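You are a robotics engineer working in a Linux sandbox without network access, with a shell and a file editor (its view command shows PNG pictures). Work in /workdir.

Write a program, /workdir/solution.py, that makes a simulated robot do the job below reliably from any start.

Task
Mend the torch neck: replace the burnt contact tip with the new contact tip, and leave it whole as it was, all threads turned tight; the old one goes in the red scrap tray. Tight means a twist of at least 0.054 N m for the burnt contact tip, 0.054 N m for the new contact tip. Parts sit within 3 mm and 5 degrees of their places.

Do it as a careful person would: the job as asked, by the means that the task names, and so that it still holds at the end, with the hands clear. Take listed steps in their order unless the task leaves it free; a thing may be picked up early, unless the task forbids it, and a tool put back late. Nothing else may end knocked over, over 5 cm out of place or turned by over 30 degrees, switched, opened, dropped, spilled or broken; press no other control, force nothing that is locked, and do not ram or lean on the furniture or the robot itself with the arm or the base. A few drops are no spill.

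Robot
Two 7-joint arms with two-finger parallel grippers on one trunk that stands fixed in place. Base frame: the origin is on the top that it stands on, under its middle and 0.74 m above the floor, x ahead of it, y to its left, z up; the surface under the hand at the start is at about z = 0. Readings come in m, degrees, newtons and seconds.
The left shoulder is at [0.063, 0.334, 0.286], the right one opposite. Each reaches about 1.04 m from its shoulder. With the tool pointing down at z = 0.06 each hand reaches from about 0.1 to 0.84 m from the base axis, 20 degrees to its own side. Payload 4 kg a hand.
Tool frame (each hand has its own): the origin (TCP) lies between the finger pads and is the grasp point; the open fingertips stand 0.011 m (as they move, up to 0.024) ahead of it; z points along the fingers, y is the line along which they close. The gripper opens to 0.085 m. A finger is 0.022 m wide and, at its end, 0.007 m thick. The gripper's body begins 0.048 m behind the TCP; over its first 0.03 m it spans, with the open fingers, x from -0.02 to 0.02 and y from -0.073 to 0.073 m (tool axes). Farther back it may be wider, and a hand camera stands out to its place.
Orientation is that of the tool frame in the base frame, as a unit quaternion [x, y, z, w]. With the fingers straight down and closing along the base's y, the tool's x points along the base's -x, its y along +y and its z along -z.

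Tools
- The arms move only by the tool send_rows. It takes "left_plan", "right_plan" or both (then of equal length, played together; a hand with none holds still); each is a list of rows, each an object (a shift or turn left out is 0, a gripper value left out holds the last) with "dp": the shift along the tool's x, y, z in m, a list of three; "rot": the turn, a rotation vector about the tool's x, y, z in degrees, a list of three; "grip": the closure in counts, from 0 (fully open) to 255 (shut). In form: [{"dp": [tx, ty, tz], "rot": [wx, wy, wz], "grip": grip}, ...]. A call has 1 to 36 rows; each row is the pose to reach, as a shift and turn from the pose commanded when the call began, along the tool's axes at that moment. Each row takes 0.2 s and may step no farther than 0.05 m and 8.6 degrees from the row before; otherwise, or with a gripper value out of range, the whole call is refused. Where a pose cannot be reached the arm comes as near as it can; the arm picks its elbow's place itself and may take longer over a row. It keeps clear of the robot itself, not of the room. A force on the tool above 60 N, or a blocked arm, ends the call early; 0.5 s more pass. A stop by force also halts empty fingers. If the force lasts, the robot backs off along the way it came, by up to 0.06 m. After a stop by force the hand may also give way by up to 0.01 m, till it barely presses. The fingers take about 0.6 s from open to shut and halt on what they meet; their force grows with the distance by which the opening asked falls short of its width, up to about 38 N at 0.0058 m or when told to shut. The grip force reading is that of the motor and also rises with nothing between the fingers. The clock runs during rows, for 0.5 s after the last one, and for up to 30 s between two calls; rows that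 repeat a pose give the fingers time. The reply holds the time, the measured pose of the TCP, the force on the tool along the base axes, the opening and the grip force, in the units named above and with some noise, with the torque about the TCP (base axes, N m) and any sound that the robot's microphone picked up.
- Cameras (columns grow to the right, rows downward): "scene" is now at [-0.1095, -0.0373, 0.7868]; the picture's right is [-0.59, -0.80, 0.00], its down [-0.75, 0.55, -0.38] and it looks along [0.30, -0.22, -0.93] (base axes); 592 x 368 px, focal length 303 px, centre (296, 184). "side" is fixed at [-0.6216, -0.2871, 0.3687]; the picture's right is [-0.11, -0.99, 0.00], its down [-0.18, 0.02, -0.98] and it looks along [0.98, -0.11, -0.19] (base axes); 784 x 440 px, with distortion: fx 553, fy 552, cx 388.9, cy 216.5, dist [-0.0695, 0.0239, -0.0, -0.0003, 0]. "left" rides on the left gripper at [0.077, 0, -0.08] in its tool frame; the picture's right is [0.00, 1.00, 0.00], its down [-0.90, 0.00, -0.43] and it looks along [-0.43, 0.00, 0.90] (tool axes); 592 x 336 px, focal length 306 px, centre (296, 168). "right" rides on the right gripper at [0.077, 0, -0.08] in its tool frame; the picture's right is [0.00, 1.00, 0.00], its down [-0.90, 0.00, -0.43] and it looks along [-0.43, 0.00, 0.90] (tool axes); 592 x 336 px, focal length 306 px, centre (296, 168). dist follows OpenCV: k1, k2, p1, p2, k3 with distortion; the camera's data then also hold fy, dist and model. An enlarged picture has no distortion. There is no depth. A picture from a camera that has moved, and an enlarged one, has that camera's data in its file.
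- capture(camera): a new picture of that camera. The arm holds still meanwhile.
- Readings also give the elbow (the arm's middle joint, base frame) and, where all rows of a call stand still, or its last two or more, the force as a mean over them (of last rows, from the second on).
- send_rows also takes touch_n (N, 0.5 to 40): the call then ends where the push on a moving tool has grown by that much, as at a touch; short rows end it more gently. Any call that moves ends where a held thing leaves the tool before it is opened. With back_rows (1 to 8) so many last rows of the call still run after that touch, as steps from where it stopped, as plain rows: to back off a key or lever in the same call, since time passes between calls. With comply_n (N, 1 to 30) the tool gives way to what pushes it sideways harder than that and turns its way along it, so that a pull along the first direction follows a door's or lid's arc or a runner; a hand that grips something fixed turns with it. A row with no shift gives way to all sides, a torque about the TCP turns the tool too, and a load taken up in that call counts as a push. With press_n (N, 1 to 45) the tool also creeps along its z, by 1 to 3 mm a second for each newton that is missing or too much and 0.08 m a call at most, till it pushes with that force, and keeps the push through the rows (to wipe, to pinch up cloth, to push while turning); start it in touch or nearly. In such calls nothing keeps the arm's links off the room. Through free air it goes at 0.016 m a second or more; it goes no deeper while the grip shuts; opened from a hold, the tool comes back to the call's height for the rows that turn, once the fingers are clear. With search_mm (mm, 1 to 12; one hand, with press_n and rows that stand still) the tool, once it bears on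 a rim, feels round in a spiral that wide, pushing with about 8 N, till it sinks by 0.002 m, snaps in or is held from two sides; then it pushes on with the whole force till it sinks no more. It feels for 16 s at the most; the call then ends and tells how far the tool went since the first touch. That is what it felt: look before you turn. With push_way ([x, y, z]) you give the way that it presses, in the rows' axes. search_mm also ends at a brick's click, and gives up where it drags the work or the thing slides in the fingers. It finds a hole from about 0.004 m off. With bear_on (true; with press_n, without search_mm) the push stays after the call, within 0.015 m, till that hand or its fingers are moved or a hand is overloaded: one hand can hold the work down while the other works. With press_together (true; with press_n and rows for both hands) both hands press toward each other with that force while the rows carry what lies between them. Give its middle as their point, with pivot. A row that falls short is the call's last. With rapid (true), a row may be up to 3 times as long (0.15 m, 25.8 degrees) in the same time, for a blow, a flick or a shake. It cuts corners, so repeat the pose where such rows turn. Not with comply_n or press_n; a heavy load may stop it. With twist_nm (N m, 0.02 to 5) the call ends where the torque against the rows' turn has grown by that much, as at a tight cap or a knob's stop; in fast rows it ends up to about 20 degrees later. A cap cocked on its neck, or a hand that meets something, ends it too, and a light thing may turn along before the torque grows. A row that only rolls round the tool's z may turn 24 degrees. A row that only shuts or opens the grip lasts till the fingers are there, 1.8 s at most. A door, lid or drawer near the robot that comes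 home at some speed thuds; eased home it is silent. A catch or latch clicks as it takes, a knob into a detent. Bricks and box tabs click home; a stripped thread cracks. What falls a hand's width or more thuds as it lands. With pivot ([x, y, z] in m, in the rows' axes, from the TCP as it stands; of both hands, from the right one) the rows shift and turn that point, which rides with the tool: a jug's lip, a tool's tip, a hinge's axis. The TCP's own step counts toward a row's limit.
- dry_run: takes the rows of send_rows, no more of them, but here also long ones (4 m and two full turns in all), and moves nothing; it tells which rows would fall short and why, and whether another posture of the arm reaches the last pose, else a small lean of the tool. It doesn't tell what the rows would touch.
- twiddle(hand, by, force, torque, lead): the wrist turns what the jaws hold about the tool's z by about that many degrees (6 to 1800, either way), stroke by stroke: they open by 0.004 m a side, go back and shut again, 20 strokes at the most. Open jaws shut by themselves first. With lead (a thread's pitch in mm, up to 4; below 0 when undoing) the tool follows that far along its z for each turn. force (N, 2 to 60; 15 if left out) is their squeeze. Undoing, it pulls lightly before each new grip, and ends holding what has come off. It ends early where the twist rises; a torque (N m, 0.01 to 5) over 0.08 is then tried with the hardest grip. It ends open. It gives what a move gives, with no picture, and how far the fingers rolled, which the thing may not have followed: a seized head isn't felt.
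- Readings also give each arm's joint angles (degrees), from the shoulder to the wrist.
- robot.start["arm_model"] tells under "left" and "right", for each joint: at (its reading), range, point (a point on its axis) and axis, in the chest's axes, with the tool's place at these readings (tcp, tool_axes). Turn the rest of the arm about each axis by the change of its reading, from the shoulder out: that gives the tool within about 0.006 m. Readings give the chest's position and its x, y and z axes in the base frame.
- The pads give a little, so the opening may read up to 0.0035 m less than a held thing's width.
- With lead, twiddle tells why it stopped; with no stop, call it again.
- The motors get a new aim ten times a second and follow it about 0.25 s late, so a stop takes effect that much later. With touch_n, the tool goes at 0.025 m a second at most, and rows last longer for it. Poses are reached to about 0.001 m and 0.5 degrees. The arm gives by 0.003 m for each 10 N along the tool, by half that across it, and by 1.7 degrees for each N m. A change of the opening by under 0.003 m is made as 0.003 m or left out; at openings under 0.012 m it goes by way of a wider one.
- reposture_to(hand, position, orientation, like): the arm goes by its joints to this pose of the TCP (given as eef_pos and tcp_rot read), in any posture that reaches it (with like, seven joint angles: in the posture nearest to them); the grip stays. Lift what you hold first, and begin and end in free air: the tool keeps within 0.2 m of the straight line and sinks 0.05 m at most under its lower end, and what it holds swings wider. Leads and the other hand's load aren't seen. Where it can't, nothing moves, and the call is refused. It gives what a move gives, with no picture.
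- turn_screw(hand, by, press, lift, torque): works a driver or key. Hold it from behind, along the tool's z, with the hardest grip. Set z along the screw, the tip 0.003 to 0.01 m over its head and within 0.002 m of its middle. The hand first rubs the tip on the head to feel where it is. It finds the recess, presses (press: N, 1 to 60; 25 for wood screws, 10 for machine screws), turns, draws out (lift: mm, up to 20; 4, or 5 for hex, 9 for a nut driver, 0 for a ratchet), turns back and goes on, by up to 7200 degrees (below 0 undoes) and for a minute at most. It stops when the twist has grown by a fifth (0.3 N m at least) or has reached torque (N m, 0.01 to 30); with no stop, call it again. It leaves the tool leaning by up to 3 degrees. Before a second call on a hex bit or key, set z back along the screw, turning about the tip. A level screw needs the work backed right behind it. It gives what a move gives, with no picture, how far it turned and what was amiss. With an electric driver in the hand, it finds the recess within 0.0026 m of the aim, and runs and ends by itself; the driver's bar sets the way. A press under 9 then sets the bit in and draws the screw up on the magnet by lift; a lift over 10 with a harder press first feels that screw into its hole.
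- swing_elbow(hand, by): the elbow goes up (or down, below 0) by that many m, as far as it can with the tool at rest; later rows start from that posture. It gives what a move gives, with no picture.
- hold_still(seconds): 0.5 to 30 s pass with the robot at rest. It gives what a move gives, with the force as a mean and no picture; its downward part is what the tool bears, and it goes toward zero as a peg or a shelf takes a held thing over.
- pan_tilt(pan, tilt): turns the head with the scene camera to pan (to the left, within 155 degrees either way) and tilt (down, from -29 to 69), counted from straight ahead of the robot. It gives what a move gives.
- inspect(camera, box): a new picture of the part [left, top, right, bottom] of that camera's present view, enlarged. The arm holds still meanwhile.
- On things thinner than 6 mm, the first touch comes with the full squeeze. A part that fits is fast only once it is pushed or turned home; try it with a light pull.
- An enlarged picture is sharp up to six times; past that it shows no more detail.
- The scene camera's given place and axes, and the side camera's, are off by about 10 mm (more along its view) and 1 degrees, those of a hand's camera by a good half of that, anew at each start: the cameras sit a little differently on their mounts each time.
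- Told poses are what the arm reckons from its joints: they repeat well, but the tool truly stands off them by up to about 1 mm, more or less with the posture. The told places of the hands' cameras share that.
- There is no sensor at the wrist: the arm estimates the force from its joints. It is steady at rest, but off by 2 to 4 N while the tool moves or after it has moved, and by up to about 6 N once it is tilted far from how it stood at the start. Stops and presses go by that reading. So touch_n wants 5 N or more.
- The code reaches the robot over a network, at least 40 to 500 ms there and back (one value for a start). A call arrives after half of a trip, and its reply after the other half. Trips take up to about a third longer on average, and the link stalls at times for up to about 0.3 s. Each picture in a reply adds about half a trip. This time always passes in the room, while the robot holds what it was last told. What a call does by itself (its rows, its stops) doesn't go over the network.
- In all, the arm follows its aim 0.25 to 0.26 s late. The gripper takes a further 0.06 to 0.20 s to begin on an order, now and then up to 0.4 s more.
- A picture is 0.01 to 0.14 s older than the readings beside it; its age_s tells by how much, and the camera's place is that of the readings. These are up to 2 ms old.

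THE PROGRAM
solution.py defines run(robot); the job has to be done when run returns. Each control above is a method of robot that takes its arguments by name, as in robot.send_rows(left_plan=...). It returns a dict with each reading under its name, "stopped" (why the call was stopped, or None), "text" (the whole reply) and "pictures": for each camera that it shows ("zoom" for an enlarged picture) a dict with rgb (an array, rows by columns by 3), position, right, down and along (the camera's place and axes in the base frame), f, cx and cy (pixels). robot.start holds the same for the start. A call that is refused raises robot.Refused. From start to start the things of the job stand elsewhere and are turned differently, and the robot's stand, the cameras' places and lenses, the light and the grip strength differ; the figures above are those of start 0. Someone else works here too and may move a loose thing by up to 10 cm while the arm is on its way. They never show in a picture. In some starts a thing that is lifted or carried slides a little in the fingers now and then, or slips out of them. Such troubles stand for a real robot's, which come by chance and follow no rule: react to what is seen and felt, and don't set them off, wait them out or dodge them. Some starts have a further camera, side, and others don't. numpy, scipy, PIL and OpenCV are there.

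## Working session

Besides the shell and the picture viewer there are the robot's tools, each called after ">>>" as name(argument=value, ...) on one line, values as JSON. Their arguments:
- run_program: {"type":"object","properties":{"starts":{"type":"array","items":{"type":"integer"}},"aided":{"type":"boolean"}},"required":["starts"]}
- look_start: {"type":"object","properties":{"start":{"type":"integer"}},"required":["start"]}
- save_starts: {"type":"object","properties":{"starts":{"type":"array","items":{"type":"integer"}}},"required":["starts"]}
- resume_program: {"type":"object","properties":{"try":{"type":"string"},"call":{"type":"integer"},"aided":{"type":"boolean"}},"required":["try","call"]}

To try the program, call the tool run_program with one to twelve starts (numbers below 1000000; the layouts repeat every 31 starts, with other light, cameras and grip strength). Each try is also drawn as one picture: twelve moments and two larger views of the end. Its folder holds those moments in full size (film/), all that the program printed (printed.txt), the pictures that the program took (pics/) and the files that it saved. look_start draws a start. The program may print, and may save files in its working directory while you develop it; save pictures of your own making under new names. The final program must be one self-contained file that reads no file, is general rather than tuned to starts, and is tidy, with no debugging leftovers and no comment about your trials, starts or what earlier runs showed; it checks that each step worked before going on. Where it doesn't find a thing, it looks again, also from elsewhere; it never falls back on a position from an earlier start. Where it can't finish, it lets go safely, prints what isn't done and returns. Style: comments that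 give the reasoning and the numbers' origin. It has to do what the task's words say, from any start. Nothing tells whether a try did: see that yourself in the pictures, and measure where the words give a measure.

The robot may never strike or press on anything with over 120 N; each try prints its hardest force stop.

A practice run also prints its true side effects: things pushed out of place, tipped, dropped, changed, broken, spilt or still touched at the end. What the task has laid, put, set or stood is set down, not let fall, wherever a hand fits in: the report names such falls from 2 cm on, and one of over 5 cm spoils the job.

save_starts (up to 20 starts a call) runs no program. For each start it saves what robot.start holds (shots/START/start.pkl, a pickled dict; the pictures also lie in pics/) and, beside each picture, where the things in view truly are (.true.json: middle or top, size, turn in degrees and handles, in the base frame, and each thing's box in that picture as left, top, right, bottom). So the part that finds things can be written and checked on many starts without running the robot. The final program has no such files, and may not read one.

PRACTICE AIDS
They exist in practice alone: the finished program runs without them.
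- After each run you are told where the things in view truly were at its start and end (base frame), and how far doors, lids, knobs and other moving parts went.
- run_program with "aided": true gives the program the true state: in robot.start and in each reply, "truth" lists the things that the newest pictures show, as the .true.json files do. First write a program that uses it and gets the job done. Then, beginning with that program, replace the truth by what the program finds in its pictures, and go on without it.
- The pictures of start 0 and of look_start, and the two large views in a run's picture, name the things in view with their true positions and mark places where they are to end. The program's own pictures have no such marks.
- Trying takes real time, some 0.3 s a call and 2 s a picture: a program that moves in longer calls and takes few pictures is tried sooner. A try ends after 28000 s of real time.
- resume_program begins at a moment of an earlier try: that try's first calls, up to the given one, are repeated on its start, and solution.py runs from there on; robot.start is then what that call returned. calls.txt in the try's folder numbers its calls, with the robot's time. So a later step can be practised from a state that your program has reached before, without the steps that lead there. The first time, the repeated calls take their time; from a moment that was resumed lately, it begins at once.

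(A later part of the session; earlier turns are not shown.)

```bash
cd /workdir && cat src/j_job.py; cat mk.sh hooks.py x2.py x3.py x3a.py x3b.py
```

```text
# ---------------------------------------------------------------- the job

class Job:
    """Each step begins from what is known at the time, so that it can be begun again after a setback."""

    def __init__(self, robot):
        self.robot, self.scout = robot, Scout(robot)
        self.bench = self.scout.bench
        self.staged = []    # poses in which a part was laid out before
        # How the hand was turned when it drew a part off the neck and when it stood it on the bench.
        # Doing both alike on the way back leaves the part turned as it was.
        self.drawn_with, self.stood_with = {}, {}
        self.neck_bare = False      # whether the burnt tip is out
        self.loose_rise = None      # how high the new tip seemed to stand before it was screwed in

    @property
    def hand(self):
        return self.scout.hand

    def find(self, part):
        """The part's pose, after a search if it has moved or was dropped."""
        if part not in self.bench.parts:
            self.scout.locate(part)
        return self.bench.parts[part]

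    # ---- taking things

    def take(self, part, grips):
        """Shuts the jaws on a part with the first of these grips (tcp, tool, hold) that the arm can reach.
        Returns the way back out."""
        bench, hand = self.bench, self.hand
        if not grips:
            raise Setback(f'found no room to grip the {part.name}')
        before = bench.parts[part]
        length = 0.04 + part.length / 2 * upright(before)
        hand.set_opening(grips[0][2].opening)
        hover, tool, tcp, hold = hand.go_to_one(
            ((tcp + hand.way_out(tcp, tool, hold.opening, length, part), tool, tcp, hold) for tcp, tool, hold in grips),
            f'take the {part.name}')
        hand.set_opening(hold.opening)

        # Someone may have moved it while the arm was on its way.
        self.scout.look_again(part)
        after = bench.parts[part]
        swing = np.eye(3) if upright(before) else turn(UP, bearing(after[1]) - bearing(before[1]))
        back, tcp, tool = swing @ (hover - tcp), after[0] + swing @ (tcp - before[0]), swing @ tool
        hand.slide(tcp + back * (1 - 0.02 / length), tool, step=0.005)
        if hand.feel(tcp, 8) > 0.003 or not hand.grasp(part, hold):
            hand.slide(hover)
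            bench.forget(part)
            raise Setback(f'missed the {part.name}')
        return back

    def take_upright(self, part):
        hand, hold, stood = self.hand, top_hold(part), self.stood_with.pop(part, None)
        turns = best_turns(hand.chain, self.bench.solids(part, NEW_TIP, OLD_TIP, NECK), hold, (self.find(part)[0], UP))
        self.take(part, [(tcp, tool, hold) for tcp, tool in hand.ranked(turns, like=stood)[::2]])
        if stood is not None:
            self.drawn_with[part] = self.drawn_with[part] @ stood.T @ hand.tool

    def pick_up(self, part, *kinds):
        """Lifts a part off the bench: with the first kind of holds that there is room for, else any way that works."""
        bench, hand, scout = self.bench, self.hand, self.scout
        pose = self.find(part)
        if upright(pose):
            self.take_upright(part)
            hand.slide(hand.tcp + 0.015 * UP)
            return
        if bench.gap_at(pose[0], part) < 0.05:
            # In a tight place a second view, from another side, pins it down better.
            hand.look_at(pose[0], 0.2, scout.sightings[part])
            scout.look_again(part)
        pose, solids = bench.parts[part], bench.solids(part)

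        def grips():
            for holds in kinds:
                yield sorted(((gap - 0.001 * rank - 0.03 * abs(tool[2, 1]), tcp, tool, hold) for rank, hold in enumerate(holds)
                              for gap, tcp, tool in best_turns(hand.chain, solids + [BENCH.grown(-0.002)], hold, pose, 0.012)
                              if gap > 0.005), key=lambda grip: -grip[0])[:4]
            yield sorted(free_grips(hand.chain, [BENCH] + solids, part, pose),
                         key=lambda grip: 0.002 * hand.efforts([grip[1]], [grip[2]])[0] - grip[0])

        for choice in filter(None, grips()):
            with contextlib.suppress(NoWay):
                back = self.take(part, [grip[1:] for grip in choice])
                hand.slide(hand.tcp + 0.7 * back)
                return
        raise NoWay(f'found no way to grip the {part.name}')

    def neck_holds(self, part, goal):
        """The slanted holds with which the hand has room to stand this part upright on the neck."""
        solids = self.bench.solids(NEW_TIP, OLD_TIP, NOZZLE, NECK)
        holds = slanted_holds(part)
        gaps = [min(best_turns(self.hand.chain, solids, hold, goal)[0][0], 0.012) for hold in holds]
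        return [hold for hold, gap in zip(holds, gaps) if gap > max(gaps) - 0.002]

    def bring_to_neck(self, part, goal, height):
        """Brings a part upright to this height over its goal. A lying one is taken with the fingers aslant; where
        there is no room for that, it is first laid out in the open, if need be by way of a steeper hold."""
        bench, hand = self.bench, self.hand
        kinds = self.neck_holds(part, goal), slanted_holds(part, (74, 82, 90, 98))
        for _ in range(4):
            if hand.part is None:
                self.pick_up(part, *kinds)
            if hand.hold.slant < 66 and hand.hold.width == part.width:
                if part is NEW_TIP:
                    self.scout.measure_hold()
                turns = best_turns(hand.chain, bench.solids(NEW_TIP, NECK), hand.hold, goal)
                turns = hand.ranked(turns, 0.004, 0.018, self.drawn_with.get(part))
                with contextlib.suppress(NoWay):
                    hand.go_to_one(((tcp + height * UP, tool, tcp) for tcp, tool in turns[::2]), 'the neck')
                    return
            try:
                self.lay_out(part, kinds[0])
            except NoWay:
                self.lay_out(part, kinds[1])
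        raise Setback(f"couldn't get the right grip on the {part.name}")

    # ---- setting things down

    def lower(self, tcp, tool):
        """Lowers the held part by feel and lets go. It may have slid out by 2 cm, and so touch down early."""
        hand, part = self.hand, self.hand.part
        hand.slide(tcp + 0.028 * UP, tool)
        if hand.feel(tcp - 0.005 * UP) > 0.029:
            raise Setback(f'something is in the way of the {part.name}')
        hand.release()
        hand.withdraw(0.075 if part is NOZZLE else 0.05, part)

    def set_down(self, options):
        """Sets the held part on the bench at the first of these tool poses that the arm can reach."""
        bench, hand, part = self.bench, self.hand, self.hand.part
        _, tool, tcp = hand.go_to_one(((tcp + 0.04 * UP, tool, tcp) for tcp, tool in options), f'put down the {part.name}')
        spot = hand.part_pose()[0] * [1, 1, 0]
        if not self.scout.is_bare(spot):
            bench.spots = bench.spots[np.linalg.norm(bench.spots - spot, axis=1) > 0.05]
            raise Setback(f'something lies where the {part.name} was to go')
        self.lower(tcp, tool)

    def resting_poses(self, spot, leans):
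        """Tool poses that rest the held part on this spot; the hand leans where the arm needs it to."""
        hand = self.hand
        leans = [np.eye(3)] + [turn(level(way), lean) for lean in leans for way in range(0, 360, 30)]
        tools = np.array([lean @ pointing_down(yaw) for lean in leans for yaw in range(0, 360, 30)])
        body = np.vstack(hand.skins()[-len(hand.part.solids):]) @ tools.transpose(0, 2, 1)
        tcps = spot - body.mean(1) * [1, 1, 0] - np.outer(body[..., 2].min(1), UP)
        gaps = room(hand.chain, self.bench.solids(), tcps + 0.002 * UP, tools, [hand.hold.opening])
        return hand.ranked(zip(gaps, tcps, tools))[::3]

    def lay_out(self, part, holds):
        """Lays the held part on the open bench so that one of these holds can take it.

        It may be rolled about its axis, and, where the hand has no room otherwise, touch down with one end first."""
        bench, hand = self.bench, self.hand
        solids, body = bench.solids() + [BENCH.grown(-0.002)], np.vstack([solid.skin(0.004) for solid in part.solids])
        tilts, spins = (grid.ravel() for grid in np.meshgrid([0, 10, 20, 30], range(-48, 49, 4)))

        def options():
            for pose in itertools.islice(staging_poses(hand.chain, bench, part, holds, hand.tcp, self.staged), 60):
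                frames = frame(pose[1], UP) @ Rotation.from_euler('YZ', np.column_stack([-tilts, spins]), degrees=True).as_matrix()
                middles = pose[0] * [1, 1, 0] - np.outer((frames[:, 2] @ body.T).min(1), UP)
                tcp, tool = hand.hold.at(middles, frames)
                gaps = room(hand.chain, solids, tcp, tool, [hand.hold.opening])
                i = np.argmax(np.where(gaps > 0.006, 2000 * gaps - tilts - 40 * np.abs(tool[:, 2, 1]) - 10 * tool[:, 2, 2], -np.inf))
                if gaps[i] > 0.006:
                    self.staged.append(pose)
                    yield tcp[i], tool[i]
        self.set_down(options())
        bench.forget(part)

    def nozzle_spots(self):
        """Where the nozzle can stand: near the torch, but clear of all that the hand has yet to do there."""
        bench, goal = self.bench, NEW_TIP.standing(self.bench.clamp, TIP_LOOSE)
        busy = [goal[0], bench.parts.get(NEW_TIP, goal)[0]]
        staging = staging_poses(self.hand.chain, bench, NEW_TIP, self.neck_holds(NEW_TIP, goal), busy[-1])
        for middle, axis in itertools.islice(staging, 1):
            busy += [middle, middle + 0.05 * axis]
        spots = bench.open_spots(0.035, NOZZLE)
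        worth = -np.linalg.norm(spots[:, :2] - bench.clamp[:2], axis=1)
        for point in busy:
            worth += 3 * np.minimum(np.linalg.norm(spots[:, :2] - point[:2], axis=1), 0.11)
        return distinct(spots[np.argsort(-worth)], 0.025)

    # ---- the threads

    def turn_tip(self, part, way, most, **how):
        """Turns a tip in the neck (way 1 tightens, -1 undoes) till the robot tells why it stopped, and returns
        that and the degrees turned. Each call makes one stroke; more in one call swing the camera all round."""
        hand, hold = self.hand, top_hold(part)
        point = np.append(self.bench.clamp[:2], self.bench.parts[part][0][2] + hold.tcp[2])
        hand.set_opening(hold.opening)
        tool, span = hand.begin_turn(point + 0.045 * UP, point, 0.022, -way * np.array([150, 120, 90, 60]), part)
        if hand.feel(point, 8) > 0.003:
            raise Setback(f'the jaws met something on their way to the {part.name}')
        turned = 0
        while True:
            hand.note(self.robot.twiddle(hand=hand.side, by=-int(span), lead=way * PITCH_MM, **how))
            text = hand.told
            turned += abs(float(re.search(r'fingers rolled: (\S+)', text).group(1))) if 'stopped' in text else abs(span)
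            if 'stopped' in text or turned >= most:
                return text, turned
            hand.slide(np.append(point[:2], hand.tcp[2]), tool)

    def unscrew(self, part):
        # The thread is 5 mm long, or three and a half turns; five are plenty.
        text, _ = self.turn_tip(part, -1, 1800, force=40)
        if 'come off its thread' not in text or not self.hand.grasp(part, top_hold(part)):
            raise Setback(f"the {part.name} didn't come off")
        self.hand.slide(self.hand.tcp + 0.025 * UP, step=0.005)

    def upright_at(self, middle):
        """The tool's pose that stands the held part upright there, with the hand turned as it now is."""
        hand = self.hand
        return hand.hold.at(middle, frame(UP, (hand.tool @ hand.hold.tool.T)[:, 0]))

    def insert(self):
        """Stands the new tip in the neck's bore. Its pilot has 1.2 mm of play there, and on the rim it stands 3 mm higher."""
        hand, scout = self.hand, self.scout
        goal = NEW_TIP.standing(self.bench.clamp, TIP_LOOSE)[0]
        self.bring_to_neck(NEW_TIP, (goal, UP), 0.03)
        for height in (0.018, 0.008):
            scout.measure_hold()
            if angle_between(hand.part_pose()[1], UP) > 8:
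                raise Setback('the new tip has swung round in the fingers')
            tcp, tool = self.upright_at(goal + (scout.neck_offset() if height < 0.01 else 0))
            hand.slide(tcp + height * UP, tool, step=0.003)
        hand.feel(tcp - 0.003 * UP, 5)
        if hand.tcp[2] > tcp[2] + 0.0007:
            hand.feel_in()
        if hand.tcp[2] > tcp[2] + 0.0017:
            hand.slide(tcp + 0.02 * UP)
            raise Setback("the new tip didn't find the bore")
        hand.release()
        hand.slide(hand.tcp + 0.04 * UP)

    # ---- the steps

    def get_ready(self):
        """The new tip and the tray are found before anything is taken apart."""
        self.find(NEW_TIP)
        if self.bench.tray is None:
            self.scout.locate_tray()

    def take_off_nozzle(self):
        bench, hand = self.bench, self.hand
        if hand.part is None and not bench.over_neck(self.find(NOZZLE)):
            return
        spots = self.nozzle_spots()
        if hand.part is None:
            self.take_upright(NOZZLE)
            self.drawn_with[NOZZLE] = hand.tool
            # It leaves its seat at about 8 N. It must then clear the tip even if it has slid by 2 cm.
            hand.slide(hand.tcp + 0.012 * UP, step=0.004)
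            hand.slide(hand.tcp + (TIP_SEAT + OLD_TIP.length - NOZZLE_SEAT + 0.016) * UP)
        self.set_down(option for least in (0.012, 0.006) for spot in spots for option in hand.ranked(
            best_turns(hand.chain, bench.solids(), hand.hold, NOZZLE.standing(spot)), least)[:3:2])
        self.stood_with[NOZZLE] = hand.tool
        self.scout.look_again(NOZZLE)

    def scrap_old_tip(self):
        bench, hand, scout = self.bench, self.hand, self.scout
        if hand.part is None:
            pose = self.find(OLD_TIP)
            self.neck_bare = not bench.over_neck(pose)
            try:
                # Even one that fell into the tray is taken up and laid down properly, if the fingers have room.
                (self.pick_up if self.neck_bare else self.unscrew)(OLD_TIP)
            except NoWay:
                if bench.tray is not None and bench.in_tray(pose[0]):
                    return
                raise
            self.neck_bare = True
        expected = bench.tray
        options = self.resting_poses(np.append(expected[:2], TRAY_FLOOR), (12, 24, 36, 48))
        _, tool, tcp = hand.go_to_one(((tcp + 0.06 * UP, tool, tcp) for tcp, tool in options), 'the scrap tray')
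        seen = find_tray([hand.overview()])
        if seen is None:
            scout.locate_tray(expected)
        else:
            bench.tray = seen
        if seen is None or np.linalg.norm(seen[:2] - expected[:2]) > 0.015:
            raise Setback("the scrap tray isn't where it was")
        self.lower(tcp + (seen - expected) * [1, 1, 0], tool)
        if not scout.tray_holds(OLD_TIP):
< truncated lines 287-288 >
...      raise Setback("the burnt tip doesn't show in the tray")

    def fit_new_tip(self):
        bench, hand, scout = self.bench, self.hand, self.scout
        if hand.part is None:
            scout.locate(NEW_TIP)
        if hand.part or not bench.over_neck(bench.parts[NEW_TIP]):
            self.insert()
            self.loose_rise = scout.rise_on_neck(NEW_TIP, bench.parts[NEW_TIP])
            if self.loose_rise is None:
                raise Setback("the new tip doesn't stand in the neck")
        # 0.1 N m is nearly twice what counts as tight, and a little short of where the pads slip.
        text, _ = self.turn_tip(NEW_TIP, 1, 1500, force=20, torque=0.1)
        hand.withdraw(0.045, NEW_TIP)
        rise = scout.rise_on_neck(NEW_TIP, bench.parts[NEW_TIP])
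        if rise is None or 'rose to the torque' not in text:
            raise Setback("the new tip didn't come tight")
        # Seen from above, a height may be 3 mm off, but alike in both looks. So having sunk counts as well.
        thread = TIP_LOOSE - TIP_SEAT
        if rise > thread / 2 and (self.loose_rise or thread) - rise < thread / 2:
            self.unscrew(NEW_TIP)
            raise Setback('the new tip jammed above its seat')

    def refit_nozzle(self):
        bench, hand = self.bench, self.hand
        seat = NOZZLE.standing(bench.clamp, NOZZLE_SEAT)
        if hand.part or not bench.over_neck(self.find(NOZZLE)):
            self.bring_to_neck(NOZZLE, seat, TIP_SEAT + NEW_TIP.length - NOZZLE_SEAT + 0.028)
            tcp, tool = self.upright_at(seat[0])
            hand.slide(tcp + 0.09 * UP, tool, step=0.005)
            if hand.feel(tcp, 8) > 0.025:
                # It has caught on the tip's collar or on the diffuser.
                hand.feel_in()
                if hand.feel(np.append(hand.tcp[:2], tcp[2]), 8) > 0.025:
                    hand.slide(tcp + 0.1 * UP)
                    raise Setback("the nozzle didn't go over the diffuser")
            if hand.hold.slant > 20:
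                hand.release()
                hand.withdraw(0.075, NOZZLE)
        if hand.part is None:
            self.take_upright(NOZZLE)
        # The push fit snaps home at about 15 N.
        hand.slide(hand.tcp - 0.03 * UP, step=0.0015, touch_n=25)
        snapped = 'snap' in hand.told
        hand.release()
        hand.withdraw(0.075, NOZZLE)
        rise = self.scout.rise_on_neck(NOZZLE, bench.parts[NOZZLE])
        if rise is None or rise > (0.0035 if snapped else 0.002):
            raise Setback("the nozzle isn't home")

    # ---- seeing it through

    def back_off(self):
        """After a setback, empty jaws let go of whatever they have shut on, and the hand gets some room."""
        hand = self.hand
        if hand is None:
            return
        hand.rest()
        if hand.part is None and hand.width < 0.04:
            hand.set_opening(max(hand.width + 0.008, 0.026))
        if clearance([BENCH] + self.bench.solids(), hand.skins(), hand.tcp[None], hand.tool[None], 0.02)[0] < 0.01:
            hand.withdraw(0.045)

    def attempt(self, step, tries=6):
        """Whether a step worked in the end. A picture with nothing usable in it can make a fit's algebra fail."""
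        for again in range(tries):
            try:
                if again:
                    self.back_off()
                step()
                return True
            except (Setback, self.robot.Refused, ValueError) as trouble:
                print('Setback:', trouble)
        return False

    def stand_clear(self):
        """Sets down what the hand may still hold, and lifts it clear of the work."""
        bench, hand = self.bench, self.hand
        if hand.part:
            spots = by_distance(bench.open_spots(0.04), hand.tcp)
            self.set_down(pose for spot in distinct(spots, 0.04) for pose in self.resting_poses(spot, ())[:2])
        hand.go(np.append(hand.tcp[:2], max(hand.tcp[2], 0.27)), hand.tool)

    def do(self):
        steps = [(self.scout.survey, 'find the torch'),
                 (self.scout.calibrate, 'measure the torch'),
                 (self.get_ready, 'find the new tip and the scrap tray'),
                 (self.take_off_nozzle, 'take off the nozzle'),
                 (self.scrap_old_tip, 'put the burnt tip in the scrap tray'),
                 (self.fit_new_tip, 'screw the new tip in tight'),
                 (self.refit_nozzle, 'put the nozzle back on')]
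        undone = []
        for i, (step, name) in enumerate(steps):
            if self.attempt(step):
                continue
            undone.append(name)
            # A burnt tip that is out, but not in the tray, doesn't keep the torch from being put together.
            if not (step == self.scrap_old_tip and self.neck_bare and self.attempt(self.stand_clear, 3)):
                undone += [name for _, name in steps[i + 1:]]
                break
        if self.hand:
            self.attempt(self.stand_clear, 3)
        print('Not done: ' + '; '.join(undone) if undone else 'The torch neck is mended.')


def run(robot):
    Job(robot).do()
cat src/*.py > final.py; if [ "$1" = final ]; then cp final.py solution.py; else cat final.py hooks.py $1 > solution.py; fi; python3 -c "import solution"


# ======================= dev hooks
import time as _time, traceback as _tb, pickle as _pk
np.set_printoptions(precision=4, suppress=True, linewidth=220)
_log = open('log.txt', 'w'); _print = print
def log(*a): _print(*a, file=_log, flush=True)
def print(*a): _print(*a); log(*a)
def to_course(tcp, tool):
    hinge = np.cross(-UP, tool[:, 2])
    lean = hinge / (np.linalg.norm(hinge) + 1e-12) * np.arccos(np.clip(-tool[2, 2], -1, 1))
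    return np.array([*tcp, *lean[:2], np.radians(bearing(Rotation.from_rotvec(-lean).apply(tool[:, 0])))])
class _Spy:
    def __init__(s, robot):
        s.robot, s.start, s.Refused, s.truth, s.n, s.t = robot, robot.start, robot.Refused, {}, 0, 0; s.refused = 0
        s.truth.update({t['name']: t for t in robot.start.get('truth', [])})
    def __getattr__(s, name):
        def call(**kw):
            try: r = getattr(s.robot, name)(**kw)
            except s.Refused as e: log('  REFUSED', name, str(e)[:100], np.round(kw.get('position', 0), 3), np.round(kw.get('like', 0))); s.refused += 1; raise
            s.n += 1; s.t = r.get('time_s', s.t)
            s.truth.update({t['name']: t for t in r.get('truth', [])})
            extra = [l.replace("(left hand): the force on the tool changed by as much as was asked; the commanded pose now lies on the row's line, as far along as the tool got", 'TOUCH')
                     for l in r['text'].split('\n') if not l.startswith(('left_', 'right_', 'chest', 'head', 'time_s', 'left joints allow', 'right joints allow'))]
            opts = {k: v for k, v in kw.items() if not k.endswith('_plan') and k not in ('hand', 'lead', 'push_way')}
            if name in ('send_rows', 'twiddle', 'swing_elbow', 'reposture_to'):
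                R = Rotation.from_quat(r['left_tcp_rot']).as_matrix(); c = to_course(np.array(r['left_eef_pos']), R)
                log(f"  [{s.n}] {s.t:.0f}s {name[:5]}", len(kw.get('left_plan', [])), opts if opts and name != 'reposture_to' else '', c[:3], np.degrees(c[3:]).round(1), 'w', r['left_gripper_width'], 'F', r['left_ft_force'], 'q', np.round(r['left_joint angles']).astype(int), *extra)
                odd = [e for e in extra if not any(k in e for k in ('TOUCH', 'fingers rolled', 'strokes', 'heard: pop', 'heard: snap', 'come off', 'rose to'))]
                if odd: print(f'![{s.n}]', *[o[:140] for o in odd])
            elif name == 'dry_run':
                if 'every row' not in r['text']: log(f"  [{s.n}] dry", re.sub(r'row [\d, ]+', '', ' '.join(extra))[:260])
            elif name in ('capture', 'inspect'): log(f"  [{s.n}] {name}", kw['camera'])
            elif extra: log(f'  [{s.n}] {name}', *extra)
            return r
        return call
_TRUE = {'new contact tip': 'new contact tip', 'burnt contact tip': 'burnt contact tip', 'nozzle': 'torch nozzle'}
def _wrap(cls, name):
    f = getattr(cls, name)
    def g(self, *a, **k):
        t0 = _time.process_time()
        if name != 'go': log('>', name, *[x.name for x in a if isinstance(x, Part)])
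        try: r = f(self, *a, **k)
        except ValueError: log(_tb.format_exc()); raise
        if name == 'turn_tip': _notes.append(f'turn {r[1]:.0f}')
        if name == 'rise_on_neck': _notes.append(f'rise {a[0].name[:3]} {r if r is None else round(r * 1e3, 1)}')
        if name == 'neck_offset': _notes.append(f'neck {(r * 1e3).round(1)}')
        if name == 'lay_out': _notes.append('laid')
        if name == 'calibrate': log('   bench', *[(k, getattr(self.bench, k)) for k in ('clamp', 'leaflet', 'holder', 'tray')], len(self.bench.spots))
        if name == 'calibrate' and _spy.truth:
            T, b = _spy.truth, self.bench
            if 'leaflet' in T:
                L = T['leaflet']; true = np.array([*(np.array(L['centre']) - .0965 * level(L['yaw'] + 90))[:2], L['yaw']])
                _notes.append('leaf None' if b.leaflet is None else f'leaf {((b.leaflet - true)[:2] * 1e3).round()} {(b.leaflet[2] - true[2] + 180) % 360 - 180:.1f}')
            if 'scrap' in T: _notes.append('tray None' if b.tray is None else f"tray {((b.tray[:2] - T['scrap']['top'][:2]) * 1e3).round()}")
            _notes.append('holder None' if b.holder is None else f'holder {((b.holder[:2] - place(np.array([.16, .02, 0]), [*T["torch nozzle"]["centre"][:2], T["torch nozzle"]["yaw"]])[:2]) * 1e3).round()}')
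        if _time.process_time() - t0 > 1.5 and name in ('go', 'look_at', 'nozzle_spots', 'pick_up') or r is False or name in ('rise_on_neck', 'neck_offset', 'is_bare'):
            log('<', name, round(_time.process_time() - t0, 1), r if isinstance(r, (bool, float, np.bool_, np.ndarray)) else '')
        return r
    setattr(cls, name, g)
_notes = []
for _c in (Job, Scout):
    for _n in [n for n in vars(_c) if callable(getattr(_c, n)) and n not in ('__init__', 'arm_solids', 'scene_view', 'candidates', 'look_round', 'close_up', 'find', 'neck_holds', 'attempt', 'do', 'resting_poses')]: _wrap(_c, _n)
_wrap(Hand, 'go'); _wrap(Hand, 'look_at')
_fit_part = fit_part
def fit_part(views, part, pose, shift, lean, *a):
    r = _fit_part(views, part, pose, shift, lean, *a)
    if lean != 10:
        T = _spy.truth.get(_TRUE.get(part.name), {})
        log('   fit', part.name[:6], len(views), r[0][0], 'tilt', round(angle_between(r[0][1], UP), 1), 'to', round(bearing(r[0][1])), 'sup', round(r[1], 2), 'moved', ((r[0][0] - pose[0]) * 1e3).round(1), 'TRUE', T.get('centre'), T.get('tilt'))
    return r
_calibrate = fit_camera_and_clamp
def fit_camera_and_clamp(*a):
    r = _calibrate(*a); log('   cal', r[0][:3] * 1e3, np.degrees(r[0][3:]), r[1], r[2]); return r
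_views = []
_view = Hand.view
def _v(self, picture, calibrated):
    v = _view(self, picture, calibrated)
    _views.append(dict(n=_spy.n, picture={k: (cv2.imencode('.png', x)[1] if k == 'rgb' else x) for k, x in picture.items()}, tcp=self.tcp, width=self.width, error=self.camera_error, tint=self.tint, truth=dict(_spy.truth)))
    return v
Hand.view = _v
_run = run
def run(robot):
    global _spy
    _spy = _Spy(robot)
    try: _run(_spy)
    except Exception: print(_tb.format_exc()[-700:])
    _pk.dump(_views, open('views.pkl', 'wb'))
    print('END', _spy.t, 's', _spy.n, 'calls', _spy.refused, 'refused; cpu', round(_time.process_time()), '|', *_notes)

# ---- dev only: let things fall at random moments
_swing = Hand.swing; _plan = {}
def swing(self, joints, tcp, tool):
    if not _plan:
        rng = _plan['rng'] = np.random.default_rng(int(abs(sum(self.robot.start['pictures']['scene']['position'])) * 1e7))
        _plan.update({NOZZLE: int(rng.choice([0, 1, 2, 3, 4, 5])), OLD_TIP: int(rng.choice([0, 0, 1, 2, 9])), NEW_TIP: int(rng.choice([0, 1, 2, 3, 4, 5]))})
    if self.part:
        _plan[self.part] -= 1
        if _plan[self.part] == -1:
            share = _plan['rng'].uniform(0.1, 0.9); q = self.joints + share * (joints - self.joints); p, R, _, _ = self.chain.forward(q)
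            _swing(self, q, p[0], R[0]); where = self.part_pose()[0]; print('DROP', self.part.name, where.round(3))
            self.robot.send_rows(left_plan=[{'grip': int(255 * (1 - (self.width + .008) / .085))}]); self.moved(self.robot.send_rows(left_plan=[{'grip': 255}]))
    return _swing(self, joints, tcp, tool)
Hand.swing = swing

# ---- dev only: practise recovery by dropping one part again and again
def drill(job, part, count, rng):
    bench, hand, scout = job.bench, job.hand, job.scout
    for k in range(count):
        lifted = hand.tcp
        for _ in range(30):
            top = TIP_SEAT + .042 + .016 + .039 if part is NOZZLE else .15
            r = abs(rng.normal(0, .05)); p = bench.clamp * [1, 1, 0] + r * level(rng.uniform(0, 360)) + UP * rng.uniform(top - min(r, .06), top)
            if np.linalg.norm(bench.surface[:, :2] - p[:2], axis=1).min() > .01: continue
            axes = frame(UP, level(rng.uniform(0, 360))) if hand.hold.slant < 66 else hand.tool @ hand.hold.tool.T
            try:
                if hand.go(*hand.hold.at(p, axes)): break
            except Setback: print('natural slip'); break
        else: print('no place'); return True
        job.robot.send_rows(left_plan=[{'grip': int(255 * (1 - (hand.width + .008) / .085))}])
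        t0, n0 = _spy.t, _spy.n
        try: hand.moved(job.robot.send_rows(left_plan=[{'grip': 255}])); hand.rest()
        except Setback: pass
        if hand.part: print('still held'); continue
        log('DROP', part.name, p.round(3)); _spy.truth.pop(_TRUE[part.name], None)
        def again():
            if bench.over_neck(job.find(part)): job.take_upright(part); hand.slide(hand.tcp + .09 * UP)
            else: job.pick_up(part)
            T = _spy.truth.get(_TRUE[part.name], {}); again.seen = T
        job.back_off()
        _take = job.take
        seen = []
        def take(*a): seen.append(_spy.truth.get(_TRUE[part.name], {})); return _take(*a)
        job.take = take
        ok = job.attempt(again, 2); job.take = _take
        T = seen[0] if seen else _spy.truth.get(_TRUE[part.name], {})
        print('DRILL', part.name[:3], 'ok ' if ok else 'FAIL', 'at', n0, f'{_spy.t - t0:.0f}s', T.get('centre'), T.get('tilt'), f'slant {hand.hold.slant:.0f}')
        if not ok: return False
    return True
def do(self):
    rng = np.random.default_rng(int(abs(sum(self.robot.start['pictures']['scene']['position'])) * 1e7))
    for s in (self.scout.survey, self.scout.calibrate, self.get_ready): self.attempt(s)
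    hand = self.hand
    if DRILL == 'nozzle':
        self.take_upright(NOZZLE); hand.slide(hand.tcp + 0.012 * UP, step=0.004); hand.slide(hand.tcp + .092 * UP)
        drill(self, NOZZLE, 5, rng)
    else:
        self.attempt(self.take_off_nozzle); self.unscrew(OLD_TIP)
        drill(self, OLD_TIP, 5, rng)
Job.do = do
DRILL='tip'
DRILL='nozzle'
```

```bash
cd /workdir && cat t42.py rv.py; sed -n 280,292p src/j_job.py; for s in 157 159 160; do echo == $s; grep -n "rise_on_neck" -A8 runs/044_start$s/log.txt | cut -c1-200 | head -24; done
```

```text
from rv import *
import re
ims=[]
for s in (155,157,159,160):
    D=f'runs/044_start{s}'; L=open(D+'/log.txt').read(); n=int(re.search(r'rise_on_neck nozzle.*?\[(\d+)\] inspect',L,re.S).group(1))
    ims.append(np.uint8(mkview([e for e in views_of(D) if e['n']==n][0]).rgb))
V=[e for e in views_of('runs/044_start161') if e['n']>50 and e['picture']['f']>330]
print([e['n'] for e in V])
ims+=[np.uint8(mkview(e).rgb) for e in V][:8]; ims=[cv2.resize(i,(400,227)) for i in ims]; ims+=[ims[0]*0]*(12-len(ims))
cv2.imwrite('o.png',np.vstack([np.hstack(ims[i:i+3]) for i in range(0,12,3)])[...,::-1])
from dev import *
def views_of(D):
    return pickle.load(open(D+'/views.pkl','rb'))
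def mkview(e):
    p=dict(e['picture']); p['rgb']=cv2.imdecode(p['rgb'],1)
    v=View(p,e['tint']); tool=v.axes@CAMERA_AXES.T; v.position=e['tcp']+tool@CAMERA_PLACE
    v.screens=[s.moved(e['tcp'],tool).grown(.0005) for s in finger_solids(e['width'])]
    return v.remounted(e['error'])
            scout.locate_tray(expected)
        else:
            bench.tray = seen
        if seen is None or np.linalg.norm(seen[:2] - expected[:2]) > 0.015:
            raise Setback("the scrap tray isn't where it was")
        self.lower(tcp + (seen - expected) * [1, 1, 0], tool)
        if not scout.tray_holds(OLD_TIP):
            bench.forget(OLD_TIP)
            raise Setback("the burnt tip doesn't show in the tray")

    def fit_new_tip(self):
        bench, hand, scout = self.bench, self.hand, self.scout
        if hand.part is None:
== 157
68:> rise_on_neck nozzle
69-  [59] 91s send_ 1  [ 0.0292 -0.1805  0.1973] [ 0.   0.2 85.1] w 0.0439 F [-1.6, 0.2, 0.7] q [ 75  36 -31  82  19  67 166]
70-  [60] 93s repos 0  [ 0.0512 -0.1826  0.2185] [-0.2 -3.9 88.7] w 0.0439 F [-1.5, 1.4, -1.1] q [ 80  34 -23  80  17  70 166]
71-  [61] 94s repos 0  [ 0.0183 -0.1851  0.2184] [ 1.  -0.7 98. ] w 0.0439 F [-0.8, -0.2, -0.7] q [ 92  33  -6  78   4  70 164]
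72-  [62] 95s repos 0  [ 0.0246 -0.1813  0.2065] [ 0.  -0.  99.8] w 0.0439 F [-3.4, -2.1, 0.6] q [ 93  32  -1  81   0  66 166]
73-  [64] inspect left
74-   fit nozzle 1 [ 0.0245 -0.1812  0.1049] tilt 0.0 to -31 sup 0.05 moved [ 0.1 -0.   1.9] TRUE [0.027, -0.177, 0.115] 6
75-   fit nozzle 1 [ 0.0244 -0.1811  0.1081] tilt 0.0 to 91 sup 0.11 moved [ 0.   0.  -0.9] TRUE [0.027, -0.177, 0.115] 6
76-   fit nozzle 1 [ 0.0245 -0.1812  0.1147] tilt 0.0 to 3 sup 0.04 moved [ 0.1  0.  -0.3] TRUE [0.027, -0.177, 0.115] 6
--
78:< rise_on_neck 0.2 
79-> look_at
80-  [65] 99s repos 0  [ 0.0297 -0.165   0.2046] [ 0.  -0.2 90.3] w 0.0439 F [-0.8, 0.0, -1.4] q [ 74  34 -32  84  19  67 160]
81-  [67] capture left
82-  [69] inspect left
83-   fit nozzle 1 [ 0.0381 -0.1797  0.0788] tilt 130.0 to 56 sup 0.06 moved [ 0.7  1.1 -0. ] TRUE [0.027, -0.177, 0.115] 6
84-   fit nozzle 1 [ 0.0363 -0.1837  0.0788] tilt 130.0 to 59 sup 0.06 moved [ 0.9  0.4 -0. ] TRUE [0.027, -0.177, 0.115] 6
85-   fit nozzle 1 [ 0.0387 -0.1813  0.0757] tilt 130.0 to 58 sup 0.1 moved [ 1.3 -0.6  0. ] TRUE [0.027, -0.177, 0.115] 6
86-   fit nozzle 1 [ 0.04   -0.1786  0.0725] tilt 130.0 to 57 sup 0.12 moved [ 0.5 -1.2  0. ] TRUE [0.027, -0.177, 0.115] 6
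--
389:> rise_on_neck nozzle
390-  [228] 351s repos 0  [ 0.3249 -0.2951  0.2453] [ -35.4    1.6 -115.7] w 0.0439 F [-2.4, -1.6, 0.1] q [ 56  35  -4  81 -28  38  75]
391-  [229] 353s repos 0  [ 0.1962 -0.1236  0.1927] [  -1.2    6.1 -142.5] w 0.0439 F [-0.5, -2.5, 0.7] q [67 29 -3 90 -6 62 76]
392-  [230] 355s repos 0  [ 0.0241 -0.1812  0.2067] [  -0.2   -0.1 -169.9] w 0.0439 F [-1.0, -0.4, 1.4] q [95 32  2 82 -1 66 77]
== 159
59:> rise_on_neck nozzle
60-  [50] 98s send_ 1  [ 0.1158 -0.156   0.196 ] [ 0.1  0.1 84.4] w 0.044 F [-2.0, -0.4, 0.6] q [  84   30    2   87   -1   63 -167]
61-  [51] 99s repos 0  [ 0.1099 -0.1555  0.2062] [ 0.1 -0.1 79.9] w 0.044 F [-0.2, 0.0, -0.6] q [  84   29    1   87    0   64 -164]
62-  [53] inspect left
63-   fit nozzle 1 [ 0.1097 -0.1551  0.1045] tilt 0.0 to 161 sup 0.39 moved [-0.4  0.2  1.5] TRUE [0.111, -0.151, 0.115] 6
64-   fit nozzle 1 [ 0.1097 -0.1549  0.1047] tilt 0.0 to 149 sup 0.4 moved [-0.4  0.3 -4.3] TRUE [0.111, -0.151, 0.115] 6
65-   fit nozzle 1 [ 0.1101 -0.1552  0.1147] tilt 0.0 to -19 sup 0.18 moved [ 0.1 -0.  -0.3] TRUE [0.111, -0.151, 0.115] 6
66-   fit nozzle 1 [ 0.1101 -0.1551  0.1154] tilt 0.0 to 54 sup 0.14 moved [ 0.1  0.1 -5.6] TRUE [0.111, -0.151, 0.115] 6
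67:< rise_on_neck 0.1 
68-> look_at
69-  [54] 103s repos 0  [ 0.1102 -0.1554  0.2071] [ 0. -0. 80.] w 0.044 F [0.0, -0.8, -0.4] q [  84   29    1   87    0   64 -164]
70-  [55] 105s repos 0  [ 0.1081 -0.1524  0.2071] [ 1.6  0.3 51.1] w 0.044 F [-1.2, -0.2, -0.3] q [  85   30    1   86    0   66 -135]
71-  [56] 107s repos 0  [ 0.1084 -0.1606  0.1283] [ 0. -0. 30.] w 0.044 F [-1.4, -0.6, 0.1] q [  84   35    0   92    0   52 -114]
72-  [58] capture left
73-  [60] inspect left
74-   fit nozzle 1 [ 0.137  -0.1603  0.0573] tilt 50.8 to 98 sup 0.06 moved [ 1.8 -1.3 -0. ] TRUE [0.111, -0.152, 0.115] 6
75-   fit nozzle 1 [ 0.1342 -0.1607  0.0462] tilt 51.0 to 102 sup 0.03 moved [-1.7  2.3  0. ] TRUE [0.111, -0.152, 0.115] 6
--
296:> rise_on_neck nozzle
297-  [189] 357s repos 0  [0.1072 0.028  0.2255] [12.4  0.5 86. ] w 0.044 F [-1.8, -1.6, -1.8] q [  96   14   18  108   -2   71 -164]
298-  [190] 359s repos 0  [ 0.1116 -0.1645  0.2249] [-3.1 -1.3 79.5] w 0.044 F [-3.5, 1.1, -0.5] q [  85   27    0   87    1   63 -164]
299-  [191] 360s repos 0  [ 0.1094 -0.1551  0.2062] [-0.1 -0.1 79.9] w 0.044 F [-0.7, -1.2, -0.2] q [  84   29    0   87    0   64 -164]
300-  [193] inspect left
301-   fit nozzle 1 [ 0.1109 -0.1553  0.1044] tilt 0.0 to -4 sup 0.4 moved [ 0.8 -0.   1.4] TRUE [0.111, -0.152, 0.115] 6
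== 160
61:> rise_on_neck nozzle
62-  [52] 83s send_ 1  [ 0.0181 -0.1826  0.1967] [ -0.   -0.1 143.4] w 0.044 F [-0.5, 1.8, 1.3] q [ 96  33   3  82  -2  65 123]
63-  [53] 84s repos 0  [ 0.0247 -0.1805  0.2064] [ -0.   -0.1 140.2] w 0.044 F [-0.4, 1.8, -1.1] q [ 93  32  -1  82   1  66 125]
64-  [55] inspect left
65-   fit nozzle 1 [ 0.0246 -0.1805  0.1014] tilt 0.0 to 83 sup 0.02 moved [ 0.   0.  -1.6] TRUE [0.028, -0.18, 0.115] 5
66-   fit nozzle 1 [ 0.0246 -0.1805  0.1098] tilt 0.0 to 29 sup 0.01 moved [0.  0.  0.8] TRUE [0.028, -0.18, 0.115] 5
67-   fit nozzle 1 [ 0.0246 -0.1806  0.1172] tilt 0.0 to -47 sup 0.02 moved [ 0.  -0.   2.2] TRUE [0.028, -0.18, 0.115] 5
68-   fit nozzle 1 [ 0.0247 -0.1806  0.1227] tilt 0.0 to -19 sup 0.06 moved [ 0.  -0.   1.7] TRUE [0.028, -0.18, 0.115] 5
69:< rise_on_neck 0.1 
70-> look_at
71-  [56] 88s repos 0  [ 0.0043 -0.1753  0.2051] [  0.1  -0.  149.9] w 0.044 F [1.4, 1.7, 0.5] q [ 95  32  -3  82   2  66 113]
72-  [58] capture left
73-  [60] inspect left
74-   fit nozzle 1 [ 0.0349 -0.1825  0.0757] tilt 130.0 to -42 sup 0.06 moved [0.1 0.1 0. ] TRUE [0.028, -0.18, 0.115] 5
75-   fit nozzle 1 [ 0.0336 -0.1815  0.0788] tilt 130.0 to -41 sup 0.04 moved [ 1.7 -1.7  0. ] TRUE [0.028, -0.18, 0.115] 5
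76-   fit nozzle 1 [ 0.0349 -0.1825  0.0757] tilt 130.0 to -42 sup 0.06 moved [0.1 0.1 0. ] TRUE [0.028, -0.18, 0.115] 5
77-   fit nozzle 1 [ 0.0391 -0.1853  0.0757] tilt 130.0 to -39 sup 0.07 moved [ 1.3 -0.1  0. ] TRUE [0.028, -0.18, 0.115] 5
--
399:> rise_on_neck nozzle
400-  [269] 432s repos 0  [0.0566 0.0554 0.21  ] [ 13.4  18.1 125.8] w 0.044 F [-0.6, 0.9, -1.8] q [ 52  18 -28 112  -8  68 157]
401-  [270] 435s repos 0  [ 0.0004 -0.2101  0.2095] [ -3.5  -0.3 106.2] w 0.044 F [0.8, 2.6, -0.3] q [ 94  34  -4  78   3  65 155]
402-  [271] 436s repos 0  [ 0.0248 -0.1804  0.2066] [ -0.4   0.  110. ] w 0.044 F [-0.7, -0.6, 0.1] q [ 92  32  -4  82   2  66 155]
403-  [273] inspect left
404-   fit nozzle 1 [ 0.0246 -0.1806  0.103 ] tilt 0.0 to 74 sup 0.01 moved [ 0.  0. -0.] TRUE [0.028, -0.182, 0.115] 5
```

```bash
cd /workdir && export OMP_NUM_THREADS=1 OPENBLAS_NUM_THREADS=1 && python3 t42.py && sed -n 55,70p runs/044_start155/log.txt | cut -c1-200; grep -n "rise_on_neck nozzle" -A12 runs/044_start155/log.txt | cut -c1-180 | head -30
```

```text
[63, 68, 77, 82, 93, 100, 103, 109]
  [47] 65s repos 0  [ 0.2696 -0.1598  0.2051] [   0.2    0.1 -180. ] w 0.0852 F [-1.8, -0.8, -0.8] q [ 66  35  -1  77   1  69 113]
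  [49] capture left
> look_at
  [50] 68s repos 0  [ 0.2609 -0.1638  0.2187] [  0.9   0.2 179. ] w 0.0852 F [-0.3, 0.5, -0.7] q [ 67  35  -1  74   1  72 112]
  [51] 70s repos 0  [ 0.0007 -0.1222  0.2185] [  14.4   24.9 -151.1] w 0.0852 F [0.8, 0.0, -0.1] q [ 82  36   0  80 -22  84  75]
  [52] 72s repos 0  [-0.0932 -0.0735  0.1676] [  25.5   25.4 -150. ] w 0.0852 F [-1.6, -1.0, 0.0] q [ 92  41  -1  84 -25  81  67]
  [54] capture left
> look_at
  [55] 75s repos 0  [-0.0693 -0.149   0.2279] [   9.7   21.2 -160.7] w 0.0852 F [-0.3, -1.0, -0.8] q [ 90  35  -3  78 -20  78  74]
  [56] 78s repos 0  [0.1309 0.0225 0.2827] [ 11.4   8.  169.8] w 0.0852 F [-1.4, -0.9, -0.1] q [ 73  13   0  98  -4  82 119]
  [57] 79s repos 0  [0.0856 0.053  0.1723] [  25.5   25.5 -179.9] w 0.0852 F [-0.1, -1.2, 0.9] q [ 68  31  -1 105 -14  78 118]
  [59] capture left
> look_at
  [60] 84s repos 0  [ 0.3049 -0.2622  0.1744] [-36.    0.1 -89.9] w 0.0852 F [-1.3, -1.9, 0.0] q [ 60  35   1  96 -49  25  72]
  [62] capture left
> take_upright nozzle
94:> rise_on_neck nozzle
95-  [84] 122s send_ 1  [ 0.0249 -0.172   0.2436] [  0.1   0.1 -62.7] w 0.044 F [-1.3, -1.4, -0.2] q [ 93  29  -2  79   1  72 -32]
96-  [85] 126s repos 0  [ 0.0252 -0.1797  0.2056] [ -0.1   0.2 -10.3] w 0.044 F [-1.3, -0.4, 2.0] q [ 93  32   0  82   0  66 -83]
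97-  [87] inspect left
98-   fit nozzle 1 [ 0.0247 -0.1802  0.1064] tilt 0.0 to -138 sup 0.07 moved [-0.1 -0.1  3.4] TRUE [0.024, -0.182, 0.115] 2
99-   fit nozzle 1 [ 0.0247 -0.1805  0.1134] tilt 0.0 to -111 sup 0.2 moved [-0.1 -0.4  4.4] TRUE [0.024, -0.182, 0.115] 2
100-   fit nozzle 1 [ 0.0248 -0.1803  0.1144] tilt 0.0 to -119 sup 0.17 moved [-0.1 -0.2 -0.6] TRUE [0.024, -0.182, 0.115] 2
101-   fit nozzle 1 [ 0.0246 -0.1824  0.117 ] tilt 0.1 to -100 sup 0.58 moved [-0.3 -2.3 -4. ] TRUE [0.024, -0.182, 0.115] 2
102-< rise_on_neck 0.1 0.01397315034343967
103-> take_upright nozzle
104-> take nozzle
105-  [88] 128s repos 0  [ 0.0246 -0.1826  0.201 ] [-0.1  0.2 -9.9] w 0.044 F [-1.9, -0.2, 0.8] q [ 94  33   0  82   0  66 -84]
106-> look_again nozzle
```

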